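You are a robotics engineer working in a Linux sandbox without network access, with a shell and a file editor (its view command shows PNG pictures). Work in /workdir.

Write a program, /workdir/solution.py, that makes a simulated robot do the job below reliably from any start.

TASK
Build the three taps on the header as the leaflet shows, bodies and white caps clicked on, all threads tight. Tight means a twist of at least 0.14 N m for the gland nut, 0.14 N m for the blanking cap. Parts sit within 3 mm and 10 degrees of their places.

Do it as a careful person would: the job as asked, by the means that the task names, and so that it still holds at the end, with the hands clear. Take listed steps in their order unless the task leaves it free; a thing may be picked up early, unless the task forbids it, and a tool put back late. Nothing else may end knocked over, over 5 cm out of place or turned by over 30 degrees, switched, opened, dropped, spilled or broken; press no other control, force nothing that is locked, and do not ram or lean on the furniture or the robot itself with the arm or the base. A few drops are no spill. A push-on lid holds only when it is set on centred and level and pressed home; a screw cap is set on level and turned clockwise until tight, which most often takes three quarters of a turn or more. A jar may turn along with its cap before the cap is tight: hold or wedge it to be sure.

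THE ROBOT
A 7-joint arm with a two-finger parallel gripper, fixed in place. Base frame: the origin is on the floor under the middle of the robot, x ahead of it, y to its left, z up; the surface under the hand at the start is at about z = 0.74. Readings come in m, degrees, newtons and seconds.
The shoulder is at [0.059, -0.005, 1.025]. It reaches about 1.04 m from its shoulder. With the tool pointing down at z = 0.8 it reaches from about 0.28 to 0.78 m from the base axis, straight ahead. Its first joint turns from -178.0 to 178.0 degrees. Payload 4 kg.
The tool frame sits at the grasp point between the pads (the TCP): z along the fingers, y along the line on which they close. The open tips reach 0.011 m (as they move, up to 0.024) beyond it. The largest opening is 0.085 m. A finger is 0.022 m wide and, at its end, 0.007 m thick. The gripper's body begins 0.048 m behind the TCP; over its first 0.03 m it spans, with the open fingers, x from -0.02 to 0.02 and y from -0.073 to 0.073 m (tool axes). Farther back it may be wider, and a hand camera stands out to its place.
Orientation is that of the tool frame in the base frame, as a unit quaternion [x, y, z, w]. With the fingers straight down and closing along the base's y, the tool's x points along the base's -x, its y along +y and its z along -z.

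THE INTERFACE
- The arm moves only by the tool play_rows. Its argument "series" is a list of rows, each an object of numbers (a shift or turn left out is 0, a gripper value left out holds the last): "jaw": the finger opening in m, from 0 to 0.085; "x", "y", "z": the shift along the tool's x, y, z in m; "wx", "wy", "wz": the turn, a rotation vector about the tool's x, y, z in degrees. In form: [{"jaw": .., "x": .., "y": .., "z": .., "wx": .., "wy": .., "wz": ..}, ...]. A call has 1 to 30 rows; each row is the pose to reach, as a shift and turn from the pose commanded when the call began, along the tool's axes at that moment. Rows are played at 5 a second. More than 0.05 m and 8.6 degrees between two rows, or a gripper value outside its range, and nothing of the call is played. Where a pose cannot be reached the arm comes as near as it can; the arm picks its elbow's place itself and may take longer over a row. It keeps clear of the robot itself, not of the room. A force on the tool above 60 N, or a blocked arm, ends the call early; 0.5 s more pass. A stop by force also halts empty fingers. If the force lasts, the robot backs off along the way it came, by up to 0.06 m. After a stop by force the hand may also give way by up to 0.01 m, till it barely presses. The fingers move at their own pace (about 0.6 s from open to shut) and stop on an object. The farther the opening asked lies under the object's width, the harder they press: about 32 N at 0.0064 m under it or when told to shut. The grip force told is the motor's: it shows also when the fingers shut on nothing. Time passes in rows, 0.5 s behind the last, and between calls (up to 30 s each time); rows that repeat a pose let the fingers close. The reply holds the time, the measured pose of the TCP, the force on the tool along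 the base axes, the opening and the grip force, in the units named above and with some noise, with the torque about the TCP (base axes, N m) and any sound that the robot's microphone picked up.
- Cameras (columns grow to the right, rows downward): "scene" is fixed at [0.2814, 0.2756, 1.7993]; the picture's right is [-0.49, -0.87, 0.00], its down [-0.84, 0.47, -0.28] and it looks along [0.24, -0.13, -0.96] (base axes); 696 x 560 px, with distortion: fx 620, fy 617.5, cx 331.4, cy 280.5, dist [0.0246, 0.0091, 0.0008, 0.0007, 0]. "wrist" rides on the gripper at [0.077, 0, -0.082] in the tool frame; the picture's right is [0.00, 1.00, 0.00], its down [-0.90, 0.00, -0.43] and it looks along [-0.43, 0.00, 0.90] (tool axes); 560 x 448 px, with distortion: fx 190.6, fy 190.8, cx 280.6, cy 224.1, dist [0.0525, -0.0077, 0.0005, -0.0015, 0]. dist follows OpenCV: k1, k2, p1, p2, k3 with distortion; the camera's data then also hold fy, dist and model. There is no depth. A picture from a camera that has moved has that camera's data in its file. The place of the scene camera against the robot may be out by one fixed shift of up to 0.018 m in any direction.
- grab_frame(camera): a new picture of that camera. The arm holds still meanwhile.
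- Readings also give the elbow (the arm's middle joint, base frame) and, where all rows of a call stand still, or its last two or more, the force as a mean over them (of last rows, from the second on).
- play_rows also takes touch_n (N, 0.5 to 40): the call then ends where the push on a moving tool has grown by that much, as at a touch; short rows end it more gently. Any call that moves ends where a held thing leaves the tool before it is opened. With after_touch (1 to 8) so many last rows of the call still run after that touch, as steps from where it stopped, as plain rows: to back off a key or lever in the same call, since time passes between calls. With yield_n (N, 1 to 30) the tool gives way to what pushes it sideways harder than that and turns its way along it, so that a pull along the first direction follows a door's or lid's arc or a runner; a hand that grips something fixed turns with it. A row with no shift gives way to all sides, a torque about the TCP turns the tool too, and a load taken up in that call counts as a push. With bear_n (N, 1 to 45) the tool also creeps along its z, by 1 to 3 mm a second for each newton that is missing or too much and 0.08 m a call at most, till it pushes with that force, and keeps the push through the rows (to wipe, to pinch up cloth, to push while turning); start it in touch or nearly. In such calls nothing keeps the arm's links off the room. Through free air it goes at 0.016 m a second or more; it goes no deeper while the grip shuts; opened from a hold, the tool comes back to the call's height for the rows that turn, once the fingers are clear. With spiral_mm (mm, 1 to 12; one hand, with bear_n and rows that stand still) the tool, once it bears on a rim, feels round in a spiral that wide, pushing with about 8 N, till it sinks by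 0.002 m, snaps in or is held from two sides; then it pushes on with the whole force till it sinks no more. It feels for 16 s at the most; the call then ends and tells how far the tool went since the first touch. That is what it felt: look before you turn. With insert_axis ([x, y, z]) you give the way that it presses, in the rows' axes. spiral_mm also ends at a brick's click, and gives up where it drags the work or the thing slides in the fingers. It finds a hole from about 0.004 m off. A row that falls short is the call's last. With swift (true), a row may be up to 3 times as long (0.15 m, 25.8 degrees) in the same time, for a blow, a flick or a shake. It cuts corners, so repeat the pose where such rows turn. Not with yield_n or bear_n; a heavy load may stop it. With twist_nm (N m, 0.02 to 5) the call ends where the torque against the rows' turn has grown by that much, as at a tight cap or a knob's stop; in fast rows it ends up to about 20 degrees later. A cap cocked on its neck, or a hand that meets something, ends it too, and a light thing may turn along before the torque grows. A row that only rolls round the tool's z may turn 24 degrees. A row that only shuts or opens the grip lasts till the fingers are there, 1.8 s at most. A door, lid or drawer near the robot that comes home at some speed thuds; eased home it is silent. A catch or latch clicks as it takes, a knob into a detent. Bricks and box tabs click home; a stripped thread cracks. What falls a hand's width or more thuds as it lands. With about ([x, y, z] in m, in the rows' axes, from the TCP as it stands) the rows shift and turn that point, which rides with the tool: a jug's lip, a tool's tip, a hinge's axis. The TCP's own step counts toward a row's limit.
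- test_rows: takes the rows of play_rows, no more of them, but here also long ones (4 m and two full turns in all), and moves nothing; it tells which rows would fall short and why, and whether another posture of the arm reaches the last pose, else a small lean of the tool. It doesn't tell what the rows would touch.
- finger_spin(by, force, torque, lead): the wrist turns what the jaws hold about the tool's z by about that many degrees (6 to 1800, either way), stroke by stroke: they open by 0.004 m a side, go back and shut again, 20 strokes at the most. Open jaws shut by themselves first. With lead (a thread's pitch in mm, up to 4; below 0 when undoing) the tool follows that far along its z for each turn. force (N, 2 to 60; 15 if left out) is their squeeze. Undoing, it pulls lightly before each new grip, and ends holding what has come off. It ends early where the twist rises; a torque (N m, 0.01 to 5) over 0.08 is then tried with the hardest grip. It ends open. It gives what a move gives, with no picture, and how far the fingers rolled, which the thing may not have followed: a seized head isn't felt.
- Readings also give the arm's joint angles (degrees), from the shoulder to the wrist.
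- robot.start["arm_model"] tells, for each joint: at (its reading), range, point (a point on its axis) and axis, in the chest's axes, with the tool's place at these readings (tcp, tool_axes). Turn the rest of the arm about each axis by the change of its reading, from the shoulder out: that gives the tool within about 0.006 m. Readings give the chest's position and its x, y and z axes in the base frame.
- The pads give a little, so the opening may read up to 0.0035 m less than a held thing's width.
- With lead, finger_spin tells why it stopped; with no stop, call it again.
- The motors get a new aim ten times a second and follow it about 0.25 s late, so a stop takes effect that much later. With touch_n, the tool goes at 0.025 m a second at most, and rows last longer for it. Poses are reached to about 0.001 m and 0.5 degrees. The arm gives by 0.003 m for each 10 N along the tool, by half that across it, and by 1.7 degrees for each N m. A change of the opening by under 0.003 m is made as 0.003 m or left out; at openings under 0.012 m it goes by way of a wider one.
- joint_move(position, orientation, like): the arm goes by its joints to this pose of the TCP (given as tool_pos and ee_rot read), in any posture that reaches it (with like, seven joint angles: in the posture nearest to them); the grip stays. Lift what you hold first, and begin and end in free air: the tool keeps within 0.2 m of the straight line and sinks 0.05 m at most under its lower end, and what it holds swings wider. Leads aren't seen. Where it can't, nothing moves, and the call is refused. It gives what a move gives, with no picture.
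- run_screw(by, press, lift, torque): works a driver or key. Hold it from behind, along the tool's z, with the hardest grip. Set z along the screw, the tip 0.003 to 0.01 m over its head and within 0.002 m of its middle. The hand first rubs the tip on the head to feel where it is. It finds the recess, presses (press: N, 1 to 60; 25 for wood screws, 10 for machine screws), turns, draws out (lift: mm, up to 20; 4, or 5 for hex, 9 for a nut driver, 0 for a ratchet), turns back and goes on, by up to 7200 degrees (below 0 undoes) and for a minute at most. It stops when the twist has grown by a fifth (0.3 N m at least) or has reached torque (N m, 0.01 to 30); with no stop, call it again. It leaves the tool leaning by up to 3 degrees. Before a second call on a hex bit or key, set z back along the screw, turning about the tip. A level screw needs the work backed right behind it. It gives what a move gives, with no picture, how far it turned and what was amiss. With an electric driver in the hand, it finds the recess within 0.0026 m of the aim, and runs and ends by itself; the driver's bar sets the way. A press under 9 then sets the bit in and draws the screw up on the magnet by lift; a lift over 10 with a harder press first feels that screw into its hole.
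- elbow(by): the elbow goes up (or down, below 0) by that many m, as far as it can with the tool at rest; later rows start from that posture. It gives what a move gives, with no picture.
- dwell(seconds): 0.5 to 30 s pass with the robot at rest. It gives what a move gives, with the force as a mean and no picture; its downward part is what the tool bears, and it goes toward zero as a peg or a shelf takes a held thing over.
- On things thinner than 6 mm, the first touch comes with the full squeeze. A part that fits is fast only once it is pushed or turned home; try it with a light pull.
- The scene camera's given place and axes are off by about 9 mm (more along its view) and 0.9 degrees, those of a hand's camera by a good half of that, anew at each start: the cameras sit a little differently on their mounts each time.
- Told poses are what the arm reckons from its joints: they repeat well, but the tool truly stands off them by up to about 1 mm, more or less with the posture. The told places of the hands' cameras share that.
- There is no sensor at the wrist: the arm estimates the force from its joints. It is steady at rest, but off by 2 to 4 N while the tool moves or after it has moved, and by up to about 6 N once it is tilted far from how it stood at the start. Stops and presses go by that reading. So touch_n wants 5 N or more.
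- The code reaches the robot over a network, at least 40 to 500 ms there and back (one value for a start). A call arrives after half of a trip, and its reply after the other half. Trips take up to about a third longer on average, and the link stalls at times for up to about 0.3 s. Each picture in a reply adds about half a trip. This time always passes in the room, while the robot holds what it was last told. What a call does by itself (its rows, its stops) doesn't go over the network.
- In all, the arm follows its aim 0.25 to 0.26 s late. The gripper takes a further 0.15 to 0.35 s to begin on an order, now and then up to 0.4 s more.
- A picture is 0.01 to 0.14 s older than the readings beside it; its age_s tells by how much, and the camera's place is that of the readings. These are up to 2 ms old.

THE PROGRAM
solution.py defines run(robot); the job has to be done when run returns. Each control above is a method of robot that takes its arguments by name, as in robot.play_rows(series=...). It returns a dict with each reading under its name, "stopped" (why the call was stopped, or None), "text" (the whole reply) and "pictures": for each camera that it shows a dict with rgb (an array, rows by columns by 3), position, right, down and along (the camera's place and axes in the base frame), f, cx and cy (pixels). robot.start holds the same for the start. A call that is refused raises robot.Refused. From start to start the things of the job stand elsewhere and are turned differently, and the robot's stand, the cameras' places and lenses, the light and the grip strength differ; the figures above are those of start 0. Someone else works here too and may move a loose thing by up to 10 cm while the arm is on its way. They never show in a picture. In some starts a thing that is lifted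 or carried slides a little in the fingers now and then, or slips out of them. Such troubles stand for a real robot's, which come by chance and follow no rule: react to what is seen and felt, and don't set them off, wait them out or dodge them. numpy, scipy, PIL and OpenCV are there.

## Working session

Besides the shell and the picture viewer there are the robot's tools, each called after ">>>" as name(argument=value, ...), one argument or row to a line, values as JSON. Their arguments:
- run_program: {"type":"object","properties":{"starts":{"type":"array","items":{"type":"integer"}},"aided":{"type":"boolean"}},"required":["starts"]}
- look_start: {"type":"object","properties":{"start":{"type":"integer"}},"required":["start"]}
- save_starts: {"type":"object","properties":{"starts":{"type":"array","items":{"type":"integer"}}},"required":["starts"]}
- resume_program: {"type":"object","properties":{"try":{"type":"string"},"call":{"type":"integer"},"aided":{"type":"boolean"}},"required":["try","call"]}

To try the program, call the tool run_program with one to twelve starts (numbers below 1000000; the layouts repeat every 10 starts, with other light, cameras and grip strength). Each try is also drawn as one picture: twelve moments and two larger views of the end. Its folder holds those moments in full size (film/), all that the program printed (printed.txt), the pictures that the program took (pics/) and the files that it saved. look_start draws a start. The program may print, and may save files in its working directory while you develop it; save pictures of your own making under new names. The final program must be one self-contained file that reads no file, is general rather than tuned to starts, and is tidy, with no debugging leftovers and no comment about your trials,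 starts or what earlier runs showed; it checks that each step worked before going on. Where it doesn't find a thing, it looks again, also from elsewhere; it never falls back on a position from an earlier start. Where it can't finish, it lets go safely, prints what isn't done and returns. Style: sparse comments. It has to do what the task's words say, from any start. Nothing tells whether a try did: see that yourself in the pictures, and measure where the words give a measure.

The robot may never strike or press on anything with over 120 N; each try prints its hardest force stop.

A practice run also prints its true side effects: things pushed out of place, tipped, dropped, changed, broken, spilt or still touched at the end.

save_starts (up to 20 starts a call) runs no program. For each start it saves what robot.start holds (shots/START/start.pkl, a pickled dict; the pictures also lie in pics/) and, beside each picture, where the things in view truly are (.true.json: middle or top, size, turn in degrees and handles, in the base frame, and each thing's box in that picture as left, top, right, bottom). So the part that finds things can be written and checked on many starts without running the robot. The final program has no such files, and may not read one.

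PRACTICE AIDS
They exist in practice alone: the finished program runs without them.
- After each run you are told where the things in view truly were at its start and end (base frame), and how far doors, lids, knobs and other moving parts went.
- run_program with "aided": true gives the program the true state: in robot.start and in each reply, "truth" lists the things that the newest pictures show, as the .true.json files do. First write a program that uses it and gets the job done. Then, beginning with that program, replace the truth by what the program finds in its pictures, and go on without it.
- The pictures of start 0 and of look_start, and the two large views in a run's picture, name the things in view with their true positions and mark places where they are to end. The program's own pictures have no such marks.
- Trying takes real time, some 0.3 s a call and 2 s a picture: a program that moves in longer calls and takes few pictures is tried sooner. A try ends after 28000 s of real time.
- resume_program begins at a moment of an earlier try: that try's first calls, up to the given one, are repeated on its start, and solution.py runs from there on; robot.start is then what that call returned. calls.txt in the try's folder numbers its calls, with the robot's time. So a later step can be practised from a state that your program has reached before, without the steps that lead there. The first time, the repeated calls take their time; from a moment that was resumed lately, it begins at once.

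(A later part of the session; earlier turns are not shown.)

>>> run_program(
  starts=[50,51,52,53,54,55,56,57,58,59,60,61],
  aided=true,
)

```text
start 50: the program ran to its end; ended at 1405 s after 641 calls; force stops 0; side effects: none; picture: runs/031_start50/film.png
truly, at the start (base frame, m): tap header middle [0.529, 0.141, 0.775], turned -11.0 degrees; outlet seal middle [0.525, 0.482, 0.748], turned -90.0 degrees; tap spindle middle [0.52, -0.08, 0.772], turned -90.0 degrees; red wing handle middle [0.787, -0.116, 0.751], turned 153.0 degrees; outlet seal middle [0.525, 0.402, 0.748], turned -90.0 degrees; tap spindle middle [0.52, -0.16, 0.772], turned -90.0 degrees; blue wing handle middle [0.646, -0.201, 0.751], turned 22.0 degrees; outlet seal middle [0.525, 0.322, 0.748], turned -90.0 degrees; tap spindle middle [0.52, -0.24, 0.772], turned -90.0 degrees; orange wing handle middle [0.706, -0.082, 0.751], turned 165.0 degrees; tap body middle [0.746, 0.341, 0.769], turned 66.0 degrees; gland nut middle [0.796, 0.009, 0.748], turned -120.0 degrees; handle cap middle [0.65, -0.135, 0.751], turned -168.0 degrees; tap body middle [0.592, 0.551, 0.769], turned 89.0 degrees; gland nut middle [0.794, -0.186, 0.752], turned 148.0 degrees; handle cap middle [0.718, -0.036, 0.747], turned 170.0 degrees
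truly, at the end (base frame, m): tap header middle [0.529, 0.141, 0.775], turned -11.0 degrees; outlet seal middle [0.426, 0.178, 0.79], turned -86.0 degrees; red wing handle middle [0.426, 0.178, 0.856], turned 169.0 degrees; outlet seal middle [0.501, 0.163, 0.79], turned -111.0 degrees; blue wing handle middle [0.5, 0.162, 0.856], turned -12.0 degrees; outlet seal middle [0.575, 0.148, 0.79], turned 169.0 degrees; orange wing handle middle [0.575, 0.148, 0.856], turned 169.0 degrees; tap body middle [0.422, 0.157, 0.819], turned -12.0 degrees; gland nut middle [0.426, 0.178, 0.841], turned -102.0 degrees; handle cap middle [0.426, 0.177, 0.871], turned -135.0 degrees; tap body middle [0.496, 0.142, 0.819], turned -12.0 degrees; gland nut middle [0.5, 0.162, 0.841], turned 136.0 degrees; handle cap middle [0.575, 0.147, 0.871], turned -112.0 degrees; tap body middle [0.571, 0.127, 0.819], turned -12.0 degrees; gland nut middle [0.575, 0.147, 0.841], turned -50.0 degrees; handle cap middle [0.5, 0.162, 0.871], turned 43.0 degrees

start 51: the program ran to its end; ended at 1551 s after 665 calls; force stops 0; side effects: none; picture: runs/031_start51/film.png
truly, at the start (base frame, m): tap header middle [0.575, 0.17, 0.775], turned -90.0 degrees; outlet seal middle [0.525, 0.532, 0.748], turned -90.0 degrees; tap spindle middle [0.52, -0.03, 0.772], turned -90.0 degrees; red wing handle middle [0.701, 0.056, 0.747], turned 64.0 degrees; outlet seal middle [0.525, 0.452, 0.748], turned -90.0 degrees; tap spindle middle [0.52, -0.11, 0.772], turned -90.0 degrees; blue wing handle middle [0.757, -0.122, 0.751], turned 173.0 degrees; outlet seal middle [0.525, 0.372, 0.748], turned -90.0 degrees; tap spindle middle [0.52, -0.19, 0.772], turned -90.0 degrees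; orange wing handle middle [0.639, -0.106, 0.751], turned 142.0 degrees; tap body middle [0.557, 0.603, 0.769], turned -129.0 degrees; gland nut middle [0.617, -0.2, 0.752], turned 177.0 degrees; handle cap middle [0.769, 0.015, 0.747], turned 23.0 degrees; tap body middle [0.722, 0.564, 0.769], turned -7.0 degrees; gland nut middle [0.694, -0.181, 0.752], turned -142.0 degrees; handle cap middle [0.77, -0.074, 0.751], turned 62.0 degrees
truly, at the end (base frame, m): tap header middle [0.575, 0.17, 0.775], turned -90.0 degrees; outlet seal middle [0.59, 0.202, 0.79], turned -136.0 degrees; red wing handle middle [0.59, 0.279, 0.856], turned 90.0 degrees; outlet seal middle [0.59, 0.278, 0.79], turned -132.0 degrees; blue wing handle middle [0.59, 0.203, 0.856], turned 90.0 degrees; outlet seal middle [0.59, 0.126, 0.79], turned -115.0 degrees; orange wing handle middle [0.59, 0.127, 0.856], turned 90.0 degrees; tap body middle [0.569, 0.202, 0.819], turned -90.0 degrees; gland nut middle [0.59, 0.278, 0.841], turned -138.0 degrees; handle cap middle [0.59, 0.202, 0.871], turned 38.0 degrees; tap body middle [0.569, 0.279, 0.819], turned -91.0 degrees; gland nut middle [0.59, 0.126, 0.841], turned -112.0 degrees; handle cap middle [0.59, 0.278, 0.871], turned 46.0 degrees; tap body middle [0.569, 0.126, 0.819], turned -89.0 degrees; gland nut middle [0.59, 0.202, 0.841], turned 8.0 degrees; handle cap middle [0.59, 0.126, 0.871], turned -45.0 degrees

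start 52: the program ran to its end; ended at 1953 s after 877 calls; force stops 0; side effects: none; picture: runs/031_start52/film.png
truly, at the start (base frame, m): tap header middle [0.575, -0.03, 0.775], turned -90.0 degrees; outlet seal middle [0.517, 0.331, 0.748], turned -89.0 degrees; tap spindle middle [0.52, -0.23, 0.772], turned -90.0 degrees; red wing handle middle [0.776, -0.135, 0.747], turned -153.0 degrees; outlet seal middle [0.519, 0.251, 0.748], turned -89.0 degrees; tap spindle middle [0.52, -0.31, 0.772], turned -90.0 degrees; blue wing handle middle [0.721, -0.271, 0.751], turned 19.0 degrees; outlet seal middle [0.521, 0.171, 0.748], turned -89.0 degrees; tap spindle middle [0.52, -0.39, 0.772], turned -90.0 degrees; orange wing handle middle [0.791, -0.223, 0.751], turned 12.0 degrees; tap body middle [0.684, 0.37, 0.769], turned 42.0 degrees; gland nut middle [0.699, -0.383, 0.752], turned 76.0 degrees; handle cap middle [0.785, -0.291, 0.751], turned -139.0 degrees; tap body middle [0.604, 0.261, 0.769], turned 21.0 degrees; gland nut middle [0.65, -0.317, 0.752], turned -173.0 degrees; handle cap middle [0.695, -0.141, 0.747], turned 158.0 degrees
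truly, at the end (base frame, m): tap header middle [0.575, -0.03, 0.775], turned -90.0 degrees; outlet seal middle [0.589, -0.074, 0.79], turned -163.0 degrees; red wing handle middle [0.59, 0.078, 0.856], turned 89.0 degrees; outlet seal middle [0.59, 0.078, 0.79], turned -111.0 degrees; blue wing handle middle [0.589, 0.002, 0.856], turned -90.0 degrees; outlet seal middle [0.59, 0.002, 0.79], turned -111.0 degrees; orange wing handle middle [0.59, -0.074, 0.856], turned -90.0 degrees; tap body middle [0.569, 0.078, 0.819], turned -90.0 degrees; gland nut middle [0.59, 0.078, 0.841], turned 46.0 degrees; handle cap middle [0.59, 0.078, 0.872], turned 161.0 degrees; tap body middle [0.569, 0.002, 0.819], turned -89.0 degrees; gland nut middle [0.59, 0.002, 0.841], turned -143.0 degrees; handle cap middle [0.589, 0.002, 0.871], turned -169.0 degrees; tap body middle [0.569, -0.074, 0.819], turned -91.0 degrees; gland nut middle [0.59, -0.074, 0.841], turned 115.0 degrees; handle cap middle [0.59, -0.074, 0.872], turned -172.0 degrees

start 53: the program ran to its end; ended at 1541 s after 679 calls; force stops 0; side effects: none; picture: runs/031_start53/film.png
truly, at the start (base frame, m): tap header middle [0.636, -0.09, 0.775], turned -20.0 degrees; outlet seal middle [0.524, 0.237, 0.748], turned -91.0 degrees; tap spindle middle [0.52, -0.33, 0.772], turned -90.0 degrees; red wing handle middle [0.69, -0.238, 0.747], turned 98.0 degrees; outlet seal middle [0.522, 0.157, 0.748], turned -91.0 degrees; tap spindle middle [0.52, -0.41, 0.772], turned -90.0 degrees; blue wing handle middle [0.74, -0.442, 0.751], turned 27.0 degrees; outlet seal middle [0.52, 0.077, 0.748], turned -91.0 degrees; tap spindle middle [0.52, -0.49, 0.772], turned -90.0 degrees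; orange wing handle middle [0.636, -0.48, 0.751], turned 123.0 degrees; tap body middle [0.713, 0.267, 0.769], turned -148.0 degrees; gland nut middle [0.747, -0.317, 0.752], turned -95.0 degrees; handle cap middle [0.75, -0.253, 0.747], turned -102.0 degrees; tap body middle [0.625, 0.159, 0.769], turned -11.0 degrees; gland nut middle [0.58, -0.41, 0.752], turned -90.0 degrees; handle cap middle [0.58, -0.348, 0.751], turned -110.0 degrees
truly, at the end (base frame, m): tap header middle [0.636, -0.09, 0.775], turned -20.0 degrees; outlet seal middle [0.682, -0.09, 0.79], turned -116.0 degrees; red wing handle middle [0.54, -0.039, 0.856], turned 160.0 degrees; blue wing handle middle [0.611, -0.065, 0.856], turned -20.0 degrees; outlet seal middle [0.611, -0.065, 0.79], turned 179.0 degrees; orange wing handle middle [0.682, -0.091, 0.856], turned 160.0 degrees; tap body middle [0.533, -0.059, 0.819], turned -16.0 degrees; gland nut middle [0.682, -0.091, 0.841], turned -25.0 degrees; handle cap middle [0.611, -0.065, 0.871], turned -137.0 degrees; tap body middle [0.604, -0.085, 0.819], turned -20.0 degrees; gland nut middle [0.611, -0.065, 0.841], turned -65.0 degrees; handle cap middle [0.683, -0.09, 0.872], turned -86.0 degrees; tap body middle [0.675, -0.111, 0.819], turned -20.0 degrees; gland nut middle [0.539, -0.039, 0.841], turned 126.0 degrees; handle cap middle [0.539, -0.039, 0.871], turned 120.0 degrees; blanking cap middle [0.746, -0.114, 0.805], turned 165.0 degrees

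start 54: the program ran to its end; ended at 2061 s after 1051 calls; force stops 0; side effects: none; picture: runs/031_start54/film.png
truly, at the start (base frame, m): tap header middle [0.575, -0.03, 0.775], turned -90.0 degrees; outlet seal middle [0.525, 0.332, 0.748], turned -90.0 degrees; tap spindle middle [0.52, -0.23, 0.772], turned -90.0 degrees; red wing handle middle [0.679, -0.398, 0.751], turned -106.0 degrees; outlet seal middle [0.525, 0.252, 0.748], turned -90.0 degrees; tap spindle middle [0.52, -0.31, 0.772], turned -90.0 degrees; blue wing handle middle [0.58, -0.324, 0.751], turned -86.0 degrees; outlet seal middle [0.525, 0.172, 0.748], turned -90.0 degrees; tap spindle middle [0.52, -0.39, 0.772], turned -90.0 degrees; orange wing handle middle [0.609, -0.401, 0.751], turned 115.0 degrees; tap body middle [0.703, 0.342, 0.769], turned -59.0 degrees; gland nut middle [0.734, -0.147, 0.748], turned 83.0 degrees; handle cap middle [0.659, -0.244, 0.751], turned -78.0 degrees; tap body middle [0.601, 0.246, 0.769], turned -75.0 degrees; gland nut middle [0.727, -0.086, 0.748], turned 134.0 degrees; handle cap middle [0.754, -0.403, 0.751], turned -78.0 degrees
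truly, at the end (base frame, m): tap header middle [0.575, -0.03, 0.775], turned -90.0 degrees; outlet seal middle [0.59, 0.002, 0.79], turned -111.0 degrees; tap spindle middle [0.59, 0.002, 0.843], turned -90.0 degrees; red wing handle middle [0.591, 0.078, 0.856], turned -89.0 degrees; outlet seal middle [0.59, 0.079, 0.79], turned -94.0 degrees; blue wing handle middle [0.59, 0.002, 0.856], turned -90.0 degrees; outlet seal middle [0.59, -0.074, 0.79], turned -111.0 degrees; tap spindle middle [0.59, -0.074, 0.843], turned -90.0 degrees; orange wing handle middle [0.59, -0.074, 0.856], turned 90.0 degrees; tap body middle [0.569, 0.078, 0.819], turned -90.0 degrees; gland nut middle [0.59, 0.002, 0.841], turned 83.0 degrees; handle cap middle [0.591, 0.078, 0.872], turned -48.0 degrees; tap body middle [0.569, 0.002, 0.819], turned -90.0 degrees; gland nut middle [0.59, -0.074, 0.841], turned 134.0 degrees; handle cap middle [0.421, 0.079, 0.747], turned 103.0 degrees; tap body middle [0.569, -0.074, 0.819], turned -90.0 degrees

start 55: the program ran to its end; ended at 1635 s after 736 calls; force stops 0; side effects: none; picture: runs/031_start55/film.png
truly, at the start (base frame, m): tap header middle [0.573, -0.132, 0.775], turned -90.0 degrees; outlet seal middle [0.521, 0.251, 0.748], turned -91.0 degrees; tap spindle middle [0.52, -0.33, 0.772], turned -90.0 degrees; red wing handle middle [0.764, -0.484, 0.751], turned 162.0 degrees; outlet seal middle [0.52, 0.171, 0.748], turned -91.0 degrees; tap spindle middle [0.52, -0.41, 0.772], turned -90.0 degrees; blue wing handle middle [0.703, -0.252, 0.747], turned 153.0 degrees; outlet seal middle [0.519, 0.091, 0.748], turned -91.0 degrees; tap spindle middle [0.52, -0.49, 0.772], turned -90.0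 degrees; orange wing handle middle [0.638, -0.404, 0.751], turned 82.0 degrees; tap body middle [0.722, 0.129, 0.769], turned 16.0 degrees; gland nut middle [0.767, -0.39, 0.752], turned -173.0 degrees; handle cap middle [0.704, -0.184, 0.747], turned -103.0 degrees; tap body middle [0.596, 0.157, 0.769], turned -127.0 degrees; gland nut middle [0.67, -0.334, 0.752], turned -1.0 degrees; handle cap middle [0.74, -0.435, 0.751], turned -123.0 degrees
truly, at the end (base frame, m): tap header middle [0.573, -0.132, 0.775], turned -90.0 degrees; outlet seal middle [0.588, -0.024, 0.79], turned -139.0 degrees; red wing handle middle [0.588, -0.024, 0.856], turned 91.0 degrees; outlet seal middle [0.588, -0.176, 0.79], turned -139.0 degrees; blue wing handle middle [0.588, -0.1, 0.856], turned 90.0 degrees; outlet seal middle [0.588, -0.1, 0.79], turned -114.0 degrees; orange wing handle middle [0.588, -0.176, 0.856], turned 90.0 degrees; tap body middle [0.567, -0.024, 0.819], turned -91.0 degrees; gland nut middle [0.588, -0.024, 0.841], turned 127.0 degrees; handle cap middle [0.588, -0.176, 0.871], turned -103.0 degrees; tap body middle [0.567, -0.1, 0.819], turned -91.0 degrees; gland nut middle [0.588, -0.1, 0.841], turned 14.0 degrees; handle cap middle [0.588, -0.024, 0.871], turned -165.0 degrees; tap body middle [0.567, -0.176, 0.819], turned -90.0 degrees; gland nut middle [0.588, -0.176, 0.841], turned -76.0 degrees; handle cap middle [0.588, -0.1, 0.871], turned 124.0 degrees

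start 56: the program ran to its end; ended at 1687 s after 736 calls; force stops 0; side effects: none; picture: runs/031_start56/film.png
truly, at the start (base frame, m): tap header middle [0.659, 0.003, 0.775], turned -5.0 degrees; outlet seal middle [0.496, 0.335, 0.748], turned -87.0 degrees; tap spindle middle [0.52, -0.23, 0.772], turned -90.0 degrees; red wing handle middle [0.751, -0.116, 0.747], turned 115.0 degrees; outlet seal middle [0.5, 0.255, 0.748], turned -87.0 degrees; tap spindle middle [0.52, -0.31, 0.772], turned -90.0 degrees; blue wing handle middle [0.734, -0.339, 0.751], turned 121.0 degrees; outlet seal middle [0.505, 0.176, 0.748], turned -87.0 degrees; tap spindle middle [0.52, -0.39, 0.772], turned -90.0 degrees; orange wing handle middle [0.64, -0.23, 0.751], turned -90.0 degrees; tap body middle [0.632, 0.365, 0.769], turned 75.0 degrees; gland nut middle [0.58, -0.23, 0.752], turned -90.0 degrees; handle cap middle [0.7, -0.144, 0.747], turned -148.0 degrees; tap body middle [0.605, 0.225, 0.77], turned 164.0 degrees; gland nut middle [0.636, -0.391, 0.752], turned -122.0 degrees; handle cap middle [0.586, -0.32, 0.751], turned 131.0 degrees
truly, at the end (base frame, m): tap header middle [0.658, 0.003, 0.775], turned -5.0 degrees; outlet seal middle [0.628, 0.02, 0.79], turned -129.0 degrees; red wing handle middle [0.552, 0.027, 0.856], turned 175.0 degrees; blue wing handle middle [0.628, 0.021, 0.856], turned 175.0 degrees; outlet seal middle [0.704, 0.014, 0.79], turned -179.0 degrees; orange wing handle middle [0.704, 0.014, 0.856], turned -6.0 degrees; tap body middle [0.55, 0.006, 0.819], turned -5.0 degrees; gland nut middle [0.704, 0.014, 0.841], turned -19.0 degrees; handle cap middle [0.703, 0.014, 0.871], turned 133.0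 degrees; tap body middle [0.702, -0.007, 0.819], turned -5.0 degrees; gland nut middle [0.628, 0.02, 0.841], turned -82.0 degrees; handle cap middle [0.628, 0.02, 0.871], turned 171.0 degrees; tap body middle [0.626, 0.0, 0.819], turned -5.0 degrees; gland nut middle [0.552, 0.027, 0.841], turned 18.0 degrees; handle cap middle [0.552, 0.027, 0.871], turned 165.0 degrees; blanking cap middle [0.771, 0.008, 0.805], turned -171.0 degrees

start 57: the program ran to its end; ended at 1194 s after 607 calls; force stops 0; side effects: none; picture: runs/031_start57/film.png
truly, at the start (base frame, m): tap header middle [0.628, 0.024, 0.775], turned -3.0 degrees; outlet seal middle [0.517, 0.375, 0.748], turned -88.0 degrees; tap spindle middle [0.52, -0.18, 0.772], turned -90.0 degrees; red wing handle middle [0.684, -0.33, 0.751], turned -90.0 degrees; outlet seal middle [0.52, 0.295, 0.748], turned -88.0 degrees; tap spindle middle [0.52, -0.26, 0.772], turned -90.0 degrees; blue wing handle middle [0.739, -0.262, 0.751], turned 110.0 degrees; outlet seal middle [0.523, 0.215, 0.748], turned -88.0 degrees; tap spindle middle [0.52, -0.34, 0.772], turned -90.0 degrees; orange wing handle middle [0.715, -0.194, 0.751], turned 14.0 degrees; tap body middle [0.607, 0.443, 0.769], turned -100.0 degrees; gland nut middle [0.635, -0.341, 0.752], turned 71.0 degrees; handle cap middle [0.794, -0.336, 0.751], turned -26.0 degrees; tap body middle [0.72, 0.37, 0.769], turned 94.0 degrees; gland nut middle [0.58, -0.26, 0.752], turned -90.0 degrees; handle cap middle [0.606, -0.207, 0.751], turned -2.0 degrees
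truly, at the end (base frame, m): tap header middle [0.628, 0.024, 0.775], turned -3.0 degrees; red wing handle middle [0.522, 0.045, 0.856], turned -3.0 degrees; outlet seal middle [0.597, 0.041, 0.79], turned -133.0 degrees; blue wing handle middle [0.597, 0.041, 0.856], turned 177.0 degrees; outlet seal middle [0.673, 0.036, 0.79], turned 179.0 degrees; orange wing handle middle [0.673, 0.037, 0.856], turned -3.0 degrees; tap body middle [0.596, 0.02, 0.819], turned -3.0 degrees; gland nut middle [0.597, 0.041, 0.841], turned -178.0 degrees; handle cap middle [0.521, 0.045, 0.871], turned -14.0 degrees; tap body middle [0.52, 0.024, 0.819], turned -4.0 degrees; gland nut middle [0.521, 0.045, 0.841], turned -63.0 degrees; handle cap middle [0.673, 0.037, 0.871], turned 25.0 degrees; tap body middle [0.672, 0.016, 0.819], turned -3.0 degrees; gland nut middle [0.673, 0.037, 0.841], turned 146.0 degrees; handle cap middle [0.597, 0.041, 0.871], turned 72.0 degrees; blanking cap middle [0.741, 0.033, 0.805], turned -24.0 degrees

start 58: the program ran to its end; ended at 2472 s after 1064 calls; force stops 0; side effects: none; picture: runs/031_start58/film.png
truly, at the start (base frame, m): tap header middle [0.575, 0.12, 0.775], turned -90.0 degrees; outlet seal middle [0.515, 0.488, 0.748], turned -87.0 degrees; tap spindle middle [0.52, -0.08, 0.772], turned -90.0 degrees; red wing handle middle [0.725, -0.134, 0.751], turned -82.0 degrees; outlet seal middle [0.518, 0.408, 0.748], turned -87.0 degrees; tap spindle middle [0.52, -0.16, 0.772], turned -90.0 degrees; blue wing handle middle [0.685, 0.051, 0.747], turned -74.0 degrees; outlet seal middle [0.522, 0.329, 0.748], turned -87.0 degrees; tap spindle middle [0.52, -0.24, 0.772], turned -90.0 degrees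; orange wing handle middle [0.788, -0.102, 0.751], turned 73.0 degrees; tap body middle [0.601, 0.51, 0.77], turned 58.0 degrees; gland nut middle [0.605, -0.137, 0.752], turned 63.0 degrees; handle cap middle [0.728, 0.041, 0.747], turned -48.0 degrees; tap body middle [0.745, 0.498, 0.769], turned 62.0 degrees; gland nut middle [0.683, -0.211, 0.752], turned -179.0 degrees; handle cap middle [0.791, 0.047, 0.747], turned 25.0 degrees
truly, at the end (base frame, m): tap header middle [0.575, 0.12, 0.775], turned -90.0 degrees; outlet seal middle [0.59, 0.228, 0.79], turned 163.0 degrees; tap spindle middle [0.59, 0.152, 0.843], turned -90.0 degrees; red wing handle middle [0.601, 0.236, 0.858], turned -84.0 degrees; outlet seal middle [0.59, 0.076, 0.79], turned -106.0 degrees; tap spindle middle [0.59, 0.076, 0.843], turned -87.0 degrees; blue wing handle middle [0.59, 0.152, 0.856], turned -94.0 degrees; outlet seal middle [0.59, 0.152, 0.79], turned -104.0 degrees; orange wing handle middle [0.59, 0.076, 0.856], turned 93.0 degrees; tap body middle [0.569, 0.153, 0.819], turned -91.0 degrees; gland nut middle [0.59, 0.076, 0.841], turned 93.0 degrees; handle cap middle [0.421, 0.128, 0.747], turned -20.0 degrees; tap body middle [0.573, 0.231, 0.826], turned -90.0 degrees; gland nut middle [0.59, 0.152, 0.841], turned -149.0 degrees; handle cap middle [0.42, 0.228, 0.747], turned 113.0 degrees; tap body middle [0.569, 0.076, 0.819], turned -90.0 degrees

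start 59: the program ran to its end; ended at 1594 s after 769 calls; force stops 0; side effects: none; picture: runs/031_start59/film.png
truly, at the start (base frame, m): tap header middle [0.575, -0.03, 0.775], turned -90.0 degrees; outlet seal middle [0.521, 0.34, 0.748], turned -92.0 degrees; tap spindle middle [0.52, -0.23, 0.772], turned -90.0 degrees; red wing handle middle [0.79, -0.272, 0.751], turned 140.0 degrees; outlet seal middle [0.519, 0.26, 0.748], turned -92.0 degrees; tap spindle middle [0.52, -0.31, 0.772], turned -90.0 degrees; blue wing handle middle [0.711, -0.32, 0.751], turned 176.0 degrees; outlet seal middle [0.516, 0.18, 0.748], turned -92.0 degrees; tap spindle middle [0.52, -0.39, 0.772], turned -90.0 degrees; orange wing handle middle [0.574, -0.311, 0.751], turned 37.0 degrees; tap body middle [0.654, 0.378, 0.769], turned 6.0 degrees; gland nut middle [0.698, -0.129, 0.748], turned 6.0 degrees; handle cap middle [0.751, -0.124, 0.747], turned -176.0 degrees; tap body middle [0.751, 0.217, 0.769], turned 130.0 degrees; gland nut middle [0.786, -0.363, 0.752], turned -166.0 degrees; handle cap middle [0.785, -0.12, 0.747], turned -176.0 degrees
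truly, at the end (base frame, m): tap header middle [0.575, -0.03, 0.775], turned -90.0 degrees; outlet seal middle [0.59, 0.002, 0.79], turned -132.0 degrees; red wing handle middle [0.59, 0.078, 0.856], turned 90.0 degrees; outlet seal middle [0.591, 0.078, 0.79], turned -127.0 degrees; blue wing handle middle [0.59, 0.002, 0.856], turned 90.0 degrees; outlet seal middle [0.59, -0.074, 0.79], turned -101.0 degrees; orange wing handle middle [0.59, -0.074, 0.856], turned 90.0 degrees; tap body middle [0.569, 0.078, 0.819], turned -90.0 degrees; gland nut middle [0.59, -0.074, 0.841], turned 6.0 degrees; handle cap middle [0.59, 0.078, 0.871], turned 66.0 degrees; tap body middle [0.569, 0.002, 0.819], turned -90.0 degrees; gland nut middle [0.59, 0.078, 0.841], turned 119.0 degrees; handle cap middle [0.59, -0.074, 0.871], turned 140.0 degrees; tap body middle [0.569, -0.074, 0.819], turned -90.0 degrees; gland nut middle [0.59, 0.002, 0.841], turned 19.0 degrees; handle cap middle [0.59, 0.002, 0.871], turned -160.0 degrees

start 60: the program ran to its end; ended at 2867 s after 1247 calls; force stops 0; side effects: none; picture: runs/031_start60/film.png
truly, at the start (base frame, m): tap header middle [0.529, 0.141, 0.775], turned -11.0 degrees; outlet seal middle [0.525, 0.482, 0.748], turned -90.0 degrees; tap spindle middle [0.52, -0.08, 0.772], turned -90.0 degrees; red wing handle middle [0.787, -0.116, 0.751], turned 153.0 degrees; outlet seal middle [0.525, 0.402, 0.748], turned -90.0 degrees; tap spindle middle [0.52, -0.16, 0.772], turned -90.0 degrees; blue wing handle middle [0.646, -0.201, 0.751], turned 22.0 degrees; outlet seal middle [0.525, 0.322, 0.748], turned -90.0 degrees; tap spindle middle [0.52, -0.24, 0.772], turned -90.0 degrees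; orange wing handle middle [0.706, -0.082, 0.751], turned 165.0 degrees; tap body middle [0.746, 0.341, 0.769], turned 66.0 degrees; gland nut middle [0.796, 0.009, 0.748], turned -120.0 degrees; handle cap middle [0.65, -0.135, 0.751], turned -168.0 degrees; tap body middle [0.592, 0.551, 0.769], turned 89.0 degrees; gland nut middle [0.794, -0.186, 0.752], turned 148.0 degrees; handle cap middle [0.718, -0.036, 0.747], turned 170.0 degrees
truly, at the end (base frame, m): tap header middle [0.529, 0.141, 0.775], turned -11.0 degrees; outlet seal middle [0.426, 0.178, 0.79], turned -83.0 degrees; red wing handle middle [0.426, 0.178, 0.856], turned 170.0 degrees; outlet seal middle [0.5, 0.163, 0.79], turned -104.0 degrees; tap spindle middle [0.575, 0.148, 0.843], turned -11.0 degrees; blue wing handle middle [0.5, 0.162, 0.856], turned -11.0 degrees; outlet seal middle [0.575, 0.148, 0.79], turned 170.0 degrees; orange wing handle middle [0.575, 0.148, 0.856], turned 169.0 degrees; tap body middle [0.422, 0.157, 0.819], turned -11.0 degrees; gland nut middle [0.5, 0.163, 0.841], turned -140.0 degrees; handle cap middle [0.426, 0.178, 0.871], turned -135.0 degrees; tap body middle [0.496, 0.142, 0.819], turned -12.0 degrees; gland nut middle [0.426, 0.178, 0.841], turned 136.0 degrees; handle cap middle [0.285, -0.049, 0.748], turned -38.0 degrees; tap body middle [0.571, 0.127, 0.819], turned -11.0 degrees; gland nut middle [0.575, 0.148, 0.841], turned -50.0 degrees

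start 61: the program ran to its end; ended at 1430 s after 641 calls; force stops 0; side effects: none; picture: runs/031_start61/film.png
truly, at the start (base frame, m): tap header middle [0.575, 0.17, 0.775], turned -90.0 degrees; outlet seal middle [0.525, 0.532, 0.748], turned -90.0 degrees; tap spindle middle [0.52, -0.03, 0.772], turned -90.0 degrees; red wing handle middle [0.701, 0.056, 0.747], turned 64.0 degrees; outlet seal middle [0.525, 0.452, 0.748], turned -90.0 degrees; tap spindle middle [0.52, -0.11, 0.772], turned -90.0 degrees; blue wing handle middle [0.757, -0.122, 0.751], turned 173.0 degrees; outlet seal middle [0.525, 0.372, 0.748], turned -90.0 degrees; tap spindle middle [0.52, -0.19, 0.772], turned -90.0 degrees; orange wing handle middle [0.639, -0.106, 0.751], turned 142.0 degrees; tap body middle [0.557, 0.603, 0.769], turned -129.0 degrees; gland nut middle [0.617, -0.2, 0.752], turned 177.0 degrees; handle cap middle [0.769, 0.015, 0.747], turned 23.0 degrees; tap body middle [0.722, 0.564, 0.769], turned -7.0 degrees; gland nut middle [0.694, -0.181, 0.752], turned -142.0 degrees; handle cap middle [0.77, -0.074, 0.751], turned 62.0 degrees
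truly, at the end (base frame, m): tap header middle [0.575, 0.17, 0.775], turned -90.0 degrees; outlet seal middle [0.59, 0.202, 0.79], turned -143.0 degrees; red wing handle middle [0.59, 0.278, 0.856], turned 90.0 degrees; outlet seal middle [0.59, 0.278, 0.79], turned -170.0 degrees; blue wing handle middle [0.59, 0.202, 0.856], turned 90.0 degrees; outlet seal middle [0.59, 0.126, 0.79], turned -110.0 degrees; orange wing handle middle [0.59, 0.126, 0.856], turned 90.0 degrees; tap body middle [0.569, 0.126, 0.819], turned -89.0 degrees; gland nut middle [0.59, 0.278, 0.841], turned -131.0 degrees; handle cap middle [0.59, 0.202, 0.871], turned 23.0 degrees; tap body middle [0.569, 0.279, 0.819], turned -92.0 degrees; gland nut middle [0.59, 0.202, 0.841], turned -112.0 degrees; handle cap middle [0.59, 0.278, 0.871], turned 65.0 degrees; tap body middle [0.569, 0.202, 0.819], turned -90.0 degrees; gland nut middle [0.59, 0.126, 0.841], turned 8.0 degrees; handle cap middle [0.59, 0.126, 0.871], turned -3.0 degrees
```

```bash
cd /workdir/dev; ./sm 031 170
```

```text
#### /workdir/runs/031_start50
  calibrated header [500.1 161.9 810.6   0.    0.  -11.5] mount [-2.18, 0.17, 1.51, -0.18, 0.17, -0.23] sup 0.67 spread [0.21, 0.29, 0.17]
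  step =========== blanking cap on the spare outlet t=1192 #552
The three taps are built and the spare outlet is capped.
LAST 
#### /workdir/runs/031_start51
  calibrated header [590.8 202.  809.6   0.   -0.  -90. ] mount [2.28, -5.9, 6.51, 0.01, 0.24, 0.45] sup 0.68 spread [0.23, 0.18, 0.25]
  step =========== white cap on the RINSE outlet t=1201 #520
white cap on the RINSE outlet: the white cap is no longer there
  step =========== blanking cap on the spare outlet t=1339 #583
The three taps are built and the spare outlet is capped.
LAST 
#### /workdir/runs/031_start52
  calibrated header [589.3   2.6 809.5   0.   -0.  -90. ] mount [-2.88, -0.47, -4.2, 0.11, -0.45, -0.03] sup 0.69 spread [0.25, 0.2, 0.15]
  step =========== seal on the COLD outlet t=105 #52
  set down t=163 #84 p=[420.2 -53.3 771.3] psi=0 F=[ 0.5 -0.3  1.7] Mz=0.03 op=10.0 gf=29.4  room=80.00
seal on the COLD outlet: it is not on the outlet
  step =========== spindle on the HOT outlet t=428 #229
    # 242 STOP stopped in row 4: the held thing left the tool; the commanded pose is now the measured one
spindle on the HOT outlet: stopped in row 4: the held thing left the tool; the commanded pose is now the measured one
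spindle on the HOT outlet: the fingers missed the spindle
  set down t=694 #338 p=[ 409.  -156.8  768.2] psi=60 F=[1.7 0.7 2.3] Mz=-0.08 op=14.0 gf=27.2  room=80.00
spindle on the HOT outlet: something is in the way of the fingers
spindle on the HOT outlet: something is in the way of the fingers
  set down t=951 #437 p=[419.5  16.  764.5] psi=-90 F=[3.  0.8 2.4] Mz=-0.47 op=14.0 gf=27.0  room=80.00
spindle on the HOT outlet: it is not on the outlet
  step =========== blanking cap on the spare outlet t=1782 #809
The three taps are built and the spare outlet is capped.
LAST 
#### /workdir/runs/031_start53
  calibrated header [611.1 -65.1 810.6   0.   -0.  -19.8] mount [-3.32, -7.73, -0.5, -0.4, 0.1, 0.14] sup 0.70 spread [0.13, 0.15, 0.13]
  step =========== white cap on the COLD outlet t=1106 #480
white cap on the COLD outlet: it has slid in the fingers
  set down t=1142 #497 p=[399.7 -64.9 766.4] psi=-20 F=[-1.3  0.2  2.3] Mz=-0.01 op=16.8 gf=37.9  room=80.00
  step =========== blanking cap on the spare outlet t=1295 #572
The three taps are built and the spare outlet is capped.
LAST 
#### /workdir/runs/031_start54
  calibrated header [590.2   2.6 810.2   0.   -0.  -90. ] mount [-0.04, -2.7, -6.53, -0.35, -0.1, -0.15] sup 0.68 spread [0.16, 0.11, 0.2]
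  step =========== white cap on the HOT outlet t=1051 #533
white cap on the HOT outlet: it is not on the outlet
white cap on the HOT outlet: it does not go on
  set down t=1184 #601 p=[419.7  78.9 769.6] psi=80 F=[-0.2 -3.6  0.3] Mz=-0.05 op=16.7 gf=15.3  room=80.00
white cap on the HOT outlet: it does not go on
  set down t=1370 #693 p=[419.3 -16.7 768.3] psi=-60 F=[ 0.1 -1.5  2.2] Mz=-0.13 op=16.7 gf=15.7  room=80.00
white cap on the HOT outlet: it does not go on
  set down t=1506 #763 p=[421.2 -22.6 766.7] psi=10 F=[ 0.8 -1.5 -0.2] Mz=-0.23 op=16.7 gf=16.1  room=80.00
white cap on the HOT outlet: it does not go on
  set down t=1643 #835 p=[420.3 -21.9 767.7] psi=-10 F=[-0.4 -3.6  0.6] Mz=-0.09 op=16.7 gf=24.6  room=80.00
white cap on the HOT outlet: the white cap is no longer there
white cap on the HOT outlet: it does not go on
  set down t=1894 #965 p=[420.  -21.6 767.4] psi=0 F=[ 0.3 -1.2 -0.1] Mz=-0.2 op=16.7 gf=15.7  room=80.00
white cap on the HOT outlet: it does not go on
Stopped: the white cap on the HOT outlet could not be fitted
  set down t=2053 #1047 p=[420.6  78.8 767.3] psi=-10 F=[-0.2 -1.1  1.4] Mz=-0.11 op=16.7 gf=20.1  room=80.00
Not done: white cap on the HOT outlet; white cap on the COLD outlet; white cap on the RINSE outlet; blanking cap on the spare outlet
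LAST 
#### /workdir/runs/031_start55
  calibrated header [588.  -99.1 809.3   0.    0.  -89.9] mount [-0.8, -1.29, -3.16, -0.06, 0.5, 0.21] sup 0.66 spread [0.33, 0.17, 0.25]
  step =========== body on the RINSE outlet t=257 #138
    # 149 STOP stopped in row 5: the held thing left the tool; the commanded pose is now the measured one
body on the RINSE outlet: stopped in row 5: the held thing left the tool; the commanded pose is now the measured one
  set down t=424 #199 p=[ 420.2 -116.4  773.5] psi=-90 F=[-2.3 -1.7  0.2] Mz=0.04 op=34.5 gf=23.2  room=80.00
  set down t=491 #220 p=[ 420.3 -147.4  765.3] psi=-90 F=[ 1.8 -0.3 -0.7] Mz=0.21 op=34.5 gf=22.2  room=80.00
body on the RINSE outlet: it is not on the outlet
  step =========== blanking cap on the spare outlet t=1426 #645
The three taps are built and the spare outlet is capped.
LAST 
#### /workdir/runs/031_start56
  calibrated header [627.9  20.4 809.6   0.    0.   -4.8] mount [2.45, -5.03, -3.05, 0.1, 0.04, -0.24] sup 0.70 spread [0.14, 0.09, 0.2]
  step =========== white cap on the RINSE outlet t=1282 #560
white cap on the RINSE outlet: it does not go on
  set down t=1326 #581 p=[420.   -5.3 771.4] psi=10 F=[-1.3 -0.9 -0.8] Mz=0.09 op=16.9 gf=21.9  room=80.00
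  step =========== blanking cap on the spare outlet t=1449 #638
The three taps are built and the spare outlet is capped.
LAST 
#### /workdir/runs/031_start57
  calibrated header [597.2  40.9 810.1   0.   -0.   -3.1] mount [7.1, -2.56, 2.8, -0.67, -0.31, 0.18] sup 0.70 spread [0.12, 0.08, 0.11]
  step =========== gland nut on the COLD outlet t=499 #274
gland nut on the COLD outlet: the gland nut is no longer there
  step =========== blanking cap on the spare outlet t=1026 #533
The three taps are built and the spare outlet is capped.
LAST 
#### /workdir/runs/031_start58
  calibrated header [589.5 152.5 809.8   0.   -0.  -90. ] mount [1.17, -2.51, -3.64, 0.37, -0.35, 0.27] sup 0.67 spread [0.25, 0.16, 0.3]
  step =========== seal on the HOT outlet t=68 #34
seal on the HOT outlet: the seal is no longer there
  step =========== white cap on the HOT outlet t=1269 #536
white cap on the HOT outlet: it is not on the outlet
white cap on the HOT outlet: it does not go on
  set down t=1428 #606 p=[417.3 229.5 768.4] psi=20 F=[ 1.1 -0.2  0.4] Mz=-0.19 op=16.8 gf=32.6  room=80.00
    # 660 ['heard: pop']
white cap on the HOT outlet: it does not go on
  set down t=1622 #689 p=[419.7 228.6 767. ] psi=40 F=[ 1.4 -0.7  1.1] Mz=0.03 op=16.8 gf=32.8  room=80.00
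white cap on the HOT outlet: it does not go on
  set down t=1782 #761 p=[419.8 129.4 766.8] psi=20 F=[1.9 0.  1.1] Mz=-0.19 op=16.8 gf=25.4  room=80.00
white cap on the HOT outlet: it does not go on
  set down t=1970 #843 p=[420.1 128.5 766.8] psi=20 F=[-1.   0.2  1.1] Mz=-0.32 op=16.8 gf=24.4  room=80.00
white cap on the HOT outlet: it does not go on
  set down t=2111 #905 p=[420.1 129.3 767.1] psi=10 F=[-1.9  1.8  2.4] Mz=-0.24 op=16.8 gf=40.6  room=80.00
white cap on the HOT outlet: it does not go on
  set down t=2275 #977 p=[420.9 128.6 767.3] psi=10 F=[0.7 0.9 2.7] Mz=-0.19 op=16.8 gf=40.9  room=80.00
white cap on the HOT outlet: it does not go on
Stopped: the white cap on the HOT outlet could not be fitted
  set down t=2462 #1060 p=[420.2 127.1 767.6] psi=20 F=[ 0.9 -1.6  1.1] Mz=0.11 op=16.8 gf=23.9  room=80.00
Not done: white cap on the HOT outlet; white cap on the COLD outlet; white cap on the RINSE outlet; blanking cap on the spare outlet
LAST 
#### /workdir/runs/031_start59
  calibrated header [589.8   2.6 809.7   0.   -0.  -90. ] mount [-2.49, -1.94, 13.11, 0.69, 0.01, -0.03] sup 0.71 spread [0.21, 0.14, 0.15]
  step =========== body on the COLD outlet t=201 #115
    # 126 STOP stopped in row 5: the held thing left the tool; the commanded pose is now the measured one
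body on the COLD outlet: stopped in row 5: the held thing left the tool; the commanded pose is now the measured one
  set down t=367 #176 p=[401.  124.5 766.5] psi=90 F=[-1.5  0.8  0.3] Mz=0.03 op=34.5 gf=25.0  room=80.00
  set down t=413 #197 p=[422.9 -31.1 805. ] psi=-0 F=[-1.5  0.9  0.1] Mz=0.06 op=25.5 gf=22.2  room=80.00
body on the COLD outlet: it is not on the outlet
  step =========== white cap on the HOT outlet t=1208 #569
white cap on the HOT outlet: the white cap is no longer there
  step =========== blanking cap on the spare outlet t=1393 #675
The three taps are built and the spare outlet is capped.
LAST 
#### /workdir/runs/031_start60
  calibrated header [500.2 162.4 809.6   0.   -0.  -11.4] mount [1.36, -3.86, 4.35, -0.14, 0.13, 0.26] sup 0.70 spread [0.17, 0.16, 0.18]
  step =========== body on the RINSE outlet t=267 #139
    # 149 STOP stopped in row 6: the held thing left the tool; the commanded pose is now the measured one
body on the RINSE outlet: stopped in row 6: the held thing left the tool; the commanded pose is now the measured one
body on the RINSE outlet: the body is no longer there
    # 240 STOP stopped in row 5: the held thing left the tool; the commanded pose is now the measured one
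body on the RINSE outlet: stopped in row 5: the held thing left the tool; the commanded pose is now the measured one
  set down t=676 #290 p=[415.5 311.4 765.9] psi=-30 F=[ 1.6  1.8 -1. ] Mz=0.34 op=33.8 gf=16.8  room=76.42
  step =========== spindle on the HOT outlet t=760 #331
    # 344 STOP stopped in row 5: the held thing left the tool; the commanded pose is now the measured one
spindle on the HOT outlet: stopped in row 5: the held thing left the tool; the commanded pose is now the measured one
spindle on the HOT outlet: something is in the way of the fingers
spindle on the HOT outlet: something is in the way of the fingers
  set down t=1171 #484 p=[405.3 -62.7 763.8] psi=-150 F=[0.  1.9 0.6] Mz=-0.02 op=57.2 gf=16.9  room=80.00
  set down t=1221 #505 p=[ 390.  -159.3  765.1] psi=60 F=[ 0.8  0.  -0.4] Mz=0.13 op=14.0 gf=19.9  room=76.03
spindle on the HOT outlet: it is not on the outlet
  step =========== gland nut on the COLD outlet t=1556 #654
gland nut on the COLD outlet: it has slid in the fingers
  set down t=1592 #671 p=[419.6  20.7 764.8] psi=60 F=[0.1 0.5 0.4] Mz=0.02 op=35.3 gf=16.5  room=80.00
  step =========== white cap on the RINSE outlet t=2179 #926
    # 937 ['heard: thud']
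white cap on the RINSE outlet: it has slid in the fingers
  trouble t=2213 #938 p=[575.5 147.  915.3] psi=-11 F=[ 1.3  0.7 -0.7] Mz=-0.14 op=10.4 gf=0.0 heard: thud
white cap on the RINSE outlet: it is not on the outlet
  set down t=2394 #1018 p=[399.4  19.1 767.9] psi=-70 F=[0.2 2.1 0. ] Mz=0.04 op=16.9 gf=16.4  room=80.00
    # 1035 STOP stopped in row 19: the held thing left the tool; the commanded pose is now the measured one
    # 1035 ['heard: thud']
white cap on the RINSE outlet: stopped in row 19: the held thing left the tool; the commanded pose is now the measured one
  trouble t=2436 #1035 p=[391.9  -3.  955.2] psi=9 F=[ 1.4  0.  -1.9] Mz=0.04 op=10.4 gf=0.0 heard: thudheard: thud
white cap on the RINSE outlet: no white cap is to be seen
  trouble t=2486 #1067 p=[450.4 429.6 965.4] psi=0 F=[ 1.3  0.8 -0.9] Mz=0.04 op=0.0 gf=23.3 heard: thudheard: thud
white cap on the RINSE outlet: no white cap is to be seen
  trouble t=2553 #1098 p=[449.  429.5 963.9] psi=0 F=[ 0.9  0.5 -0.4] Mz=0.01 op=0.0 gf=23.1 heard: thudheard: thud
white cap on the RINSE outlet: no white cap is to be seen
  trouble t=2667 #1149 p=[817.2  86.6 850.5] psi=-30 F=[ 1.6  0.9 -0.9] Mz=0.09 op=0.0 gf=23.5 heard: thudheard: thud
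white cap on the RINSE outlet: no white cap is to be seen
  trouble t=2770 #1201 p=[736.5  55.8 850.4] psi=-105 F=[ 0.2  0.5 -2. ] Mz=-0.09 op=0.0 gf=23.4 heard: thudheard: thud
white cap on the RINSE outlet: no white cap is to be seen
  trouble t=2855 #1243 p=[ 781.1 -173.9  850.4] psi=15 F=[ 1.8  0.4 -1.4] Mz=0.07 op=0.0 gf=22.8 heard: thudheard: thud
Stopped: the white cap on the RINSE outlet could not be fitted
Not done: white cap on the RINSE outlet; blanking cap on the spare outlet
LAST 
#### /workdir/runs/031_start61
  calibrated header [589.8 202.2 809.6   0.   -0.  -90. ] mount [2.37, -0.86, -4.34, -0.66, -0.07, 0.28] sup 0.68 spread [0.15, 0.1, 0.18]
  step =========== seal on the HOT outlet t=62 #35
seal on the HOT outlet: the seal is no longer there
  step =========== blanking cap on the spare outlet t=1237 #563
The three taps are built and the spare outlet is capped.
LAST 
```

```bash
cd /workdir/dev; ./st 031 54 'white cap on the HOT' 34 220; echo; ./st 031 58 'white cap on the HOT' 60 220
```

```text
  step =========== white cap on the HOT outlet t=1051 #533
  sight #535 0.86[ 659.4 -243.5  744.2] 0.86[ 659.4 -243.5  744.2] 0.86[ 659.4 -243.5  744.2] 0.12[ 649.7 -210.8  740.2]
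  plan cost 0.0 psi -120 lean -0 w 17 crowd 0.0
  pick #539 0.68 [ 659.4 -243.5  744.2    0.    -0.     0. ] TRUE[ 659. -244.  751.] y-78.0 t0
  gripped t=1067 #542 p=[ 659.4 -243.3  771.4] psi=-120 F=[-0.7 -1.1  0.9] Mz=-0.08 op=16.7 gf=24.5 
  hold score=0.30
  stands #545 psi -90 dH [-0.   0.4] 0.59 mid [591.1  78.5 894.8] TRUE[591.  78. 895.] y-49.0 t0
  touch t=1078 #547 p=[591.2  79.2 892. ] psi=-90 F=[-0.3 -1.7  1.3] Mz=-0.27 op=16.7 gf=24.5  short=-0.40 off [0.6 0.8]
  inspect #551 0.30 gap 1.7 turn -0.0 tilt 0 TRUE[590.  78. 872.] y-49.0 t0
white cap on the HOT outlet: it is not on the outlet
  header #559 [590.2   2.6 810.2   0.   -0.  -90.1] d [-0.4 -0.1  0.1] 0.57
  stock #571 bla0.74(715,213) whi0.77(754,-402) whi0.75(741,-341) whi0.30(859,-20)
  suspects #571 1 0.30 [859.3 -19.6 751.2] t0
  examined #581   
  sight #583 0.85[ 754.5 -402.2  744.2] 0.85[ 754.5 -402.2  744.2] 0.85[ 754.5 -402.2  744.2] 0.13[ 781.9 -370.2  744.2]
  plan cost 2.2 psi -40 lean 20 w 17 crowd 0.0
  pick #587 0.79 [ 754.7 -402.1  744.2   -0.    -0.     0. ] TRUE[ 754. -403.  751.] y-78.0 t0
  gripped t=1159 #590 p=[ 751.4 -399.5  774. ] psi=-40 F=[ 0.3 -0.3 -0.5] Mz=-0.28 op=16.7 gf=15.7 
  hold score=0.56
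  stands #593 psi -85 dH [-0.1  0.2] 0.53 mid [589.1  78.4 893.4] TRUE[590.  78. 872.] y-49.0 t0 TRUE[589.  78. 893.] y-123.0 t0
  touch t=1171 #596 p=[590.3  82.6 908.6] psi=-85 F=[ 0.  -0.5  1.7] Mz=-0.19 op=16.7 gf=15.2  short=13.60 off [ 0.3 -0.2]
white cap on the HOT outlet: it does not go on
  trouble t=1171 #596 p=[590.3  82.6 908.6] psi=-85 F=[ 0.  -0.5  1.7] Mz=-0.19 op=16.7 gf=15.2 
  set down t=1184 #601 p=[419.7  78.9 769.6] psi=80 F=[-0.2 -3.6  0.3] Mz=-0.05 op=16.7 gf=15.3  room=80.00
  header #609 [590.2   2.5 810.2   0.   -0.  -90.1] d [0.1 0.  0. ] 0.57
  stock #621 bla0.74(715,213) whi0.76(741,-341) whi0.55(420,83)
  stock #633 bla0.73(715,213) whi0.76(741,-341) whi0.55(420,83)
  suspects #633 2 0.55 [420.5  82.8 747.2] t0 | 0.39 [818.2 197.6 769.4] t63 | 0.32 [529.2  57.1 758.6] t87 | 0.32 [529.2 -20.6 760.2] t81
  examined #643  0.60 [420.5  83.1 746.6] t2 TRUE[420.  83. 747.] y42.0 t0
  examined #653   
  examined #663   
  examined #673   
  sight #675 0.86[ 741.6 -340.9  744.2] 0.86[ 741.6 -340.9  744.2] 0.86[ 741.6 -340.9  744.2] 0.49[ 706.1 -309.4  740.2]
  plan cost 1.7 psi -30 lean 10 w 17 crowd 0.0

  step =========== white cap on the HOT outlet t=1269 #536
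  sight #538 0.87[ 688.9 -114.6  743.8] 0.87[ 688.9 -114.6  743.8] 0.87[ 688.9 -114.6  743.8] 0.15[690.5 -97.6 739.8]
  plan cost 0.0 psi -110 lean -0 w 17 crowd 0.0
  pick #542 0.67 [ 689.  -114.4  743.8    0.    -0.     0. ] 
  gripped t=1287 #545 p=[ 688.9 -113.9  770.9] psi=-110 F=[0.3 1.2 2.1] Mz=-0.25 op=16.8 gf=25.6 
  hold score=0.27
  stands #548 psi -80 dH [-0.3  0.1] 0.54 mid [589.7 228.8 893.8] 
  touch t=1300 #550 p=[590.  229.1 891.2] psi=-80 F=[-2.1 -0.8  3.9] Mz=-0.18 op=16.8 gf=25.3  short=-0.70 off [0.3 0.2]
  inspect #554 0.29 gap 2.3 turn 0.0 tilt 0 
white cap on the HOT outlet: it is not on the outlet
  header #562 [589.4 152.6 809.8   0.   -0.  -90.1] d [-0.2 -0.4 -0.2] 0.57
  stock #574 bla0.71(613,396) whi0.72(790,47) whi0.65(728,42)
  stock #586 bla0.73(613,396) whi0.72(790,47) whi0.64(728,42)
  suspects #586 1 
  sight #588 0.23[790.   49.9 743.8] 0.23[790.   49.9 743.8] 0.34[793.   45.6 739.8] 0.21[762.8  82.8 743.8]
  plan cost 1.4 psi -40 lean 10 w 17 crowd 0.0
  pick #592 0.65 [791.   47.  739.8   0.    0.   -0. ] TRUE[791.  47. 747.] y25.0 t0
  gripped t=1402 #595 p=[789.6  48.5 768.9] psi=-40 F=[-0.3  0.1  2.9] Mz=-0.35 op=16.8 gf=32.9 
  hold score=0.52
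  stands #598 psi -85 dH [-0.4 -0.4] 0.53 mid [588.6 228.1 893.8] TRUE[589. 228. 894.] y-21.0 t0
  touch t=1415 #601 p=[589.7 230.5 907.5] psi=-85 F=[-0.2 -1.4  2.5] Mz=-0.02 op=16.8 gf=33.0  short=13.61 off [ 0.3 -0.2]
white cap on the HOT outlet: it does not go on
  trouble t=1415 #601 p=[589.7 230.5 907.5] psi=-85 F=[-0.2 -1.4  2.5] Mz=-0.02 op=16.8 gf=33.0 
    # 602 ['heard: snap']
  set down t=1428 #606 p=[417.3 229.5 768.4] psi=20 F=[ 1.1 -0.2  0.4] Mz=-0.19 op=16.8 gf=32.6  room=80.00
  header #615 [589.1 152.4 809.8   0.   -0.  -90.1] d [ 0.2 -0.3  0. ] 0.57
  stock #627 bla0.73(613,396) whi0.68(728,42) whi0.55(421,231)
  stock #639 bla0.75(613,396) whi0.66(728,42) whi0.54(421,231)
  suspects #639 2 0.54 [420.6 230.6 746.8] t0 | 0.30 [820.8 326.8 758.6] t65 | 0.35 [528.1 136.4 757.4] t5
  examined #649  0.67 [420.6 230.2 746.8] t1 TRUE[421. 230. 747.] y84.0 t0
  examined #659   
    # 660 ['heard: pop']
  examined #669   
  sight #671 0.65[420.4 230.4 739.8] 0.65[420.4 230.4 739.8] 0.65[420.4 230.4 739.8] 0.33[422.2 203.2 739.8]
  plan cost 0.0 psi 12 lean 0 w 17 crowd 0.0
  pick #675 0.50 [420.7 230.5 739.8  -0.   -0.    1.9] TRUE[421. 230. 747.] y84.0 t0
  gripped t=1595 #678 p=[420.9 230.1 767.1] psi=12 F=[-0.3 -0.   1.6] Mz=-0.17 op=16.8 gf=32.9 
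  stands #681 psi -80 dH [ 0.8 -0.6] 0.41 mid [589.7 228.3 894.1] TRUE[590. 229. 895.] y-7.0 t0
  touch t=1608 #684 p=[589.6 228.6 906.5] psi=-80 F=[ 0.3 -1.1  2.8] Mz=-0.37 op=16.8 gf=33.1  short=14.40 off [0.4 0.3]
white cap on the HOT outlet: it does not go on
  trouble t=1608 #684 p=[589.6 228.6 906.5] psi=-80 F=[ 0.3 -1.1  2.8] Mz=-0.37 op=16.8 gf=33.1 
  set down t=1622 #689 p=[419.7 228.6 767. ] psi=40 F=[ 1.4 -0.7  1.1] Mz=0.03 op=16.8 gf=32.8  room=80.00
  header #697 [589.7 152.8 809.8  -0.   -0.  -90.1] d [-0.4  0.6  0. ] 0.43
  stock #709 bla0.72(614,396) whi0.66(728,42) whi0.59(420,229)
  stock #721 bla0.76(614,396) whi0.64(728,42) whi0.57(420,229)
  suspects #721 2 0.57 [420.  228.6 746.8] t0 | 0.34 [824.5 -66.4 757.1] t63
  examined #731  0.64 [420.1 228.2 746.5] t3 TRUE[420. 228. 747.] y113.0 t0
  examined #741   
  sight #743 0.46[727.6  41.8 739.8] 0.46[727.6  41.8 739.8] 0.35[729.3  44.3 743.8] 0.12[719.9  56.6 739.8]
  plan cost 0.0 psi -100 lean -0 w 17 crowd 0.0
  pick #747 0.43 [727.7  41.8 739.8  -0.   -0.    0. ] TRUE[728.  41. 747.] y-48.0 t0
  gripped t=1756 #750 p=[727.7  42.2 767.3] psi=-100 F=[ 1.3 -0.5 -0.1] Mz=-0.26 op=16.8 gf=24.6 
  hold score=0.32
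  stands #753 psi -85 dH [-0.3 -0.2] 0.41 mid [589.  228.7 893.2] TRUE[590. 229. 894.] y-33.0 t1
  touch t=1768 #756 p=[590.4 229.2 906.4] psi=-85 F=[-0.7 -1.3  2.1] Mz=-0.17 op=16.8 gf=25.3  short=14.11 off [0.7 0. ]
white cap on the HOT outlet: it does not go on
  trouble t=1768 #756 p=[590.4 229.2 906.4] psi=-85 F=[-0.7 -1.3  2.1] Mz=-0.17 op=16.8 gf=25.3 
  set down t=1782 #761 p=[419.8 129.4 766.8] psi=20 F=[1.9 0.  1.1] Mz=-0.19 op=16.8 gf=25.4  room=80.00
  header #769 [589.6 152.4 809.9   0.   -0.  -90.1] d [ 0.4 -0.  -0. ] 0.45
  stock #781 bla0.71(613,396) whi0.55(420,228) whi0.48(420,130)
```

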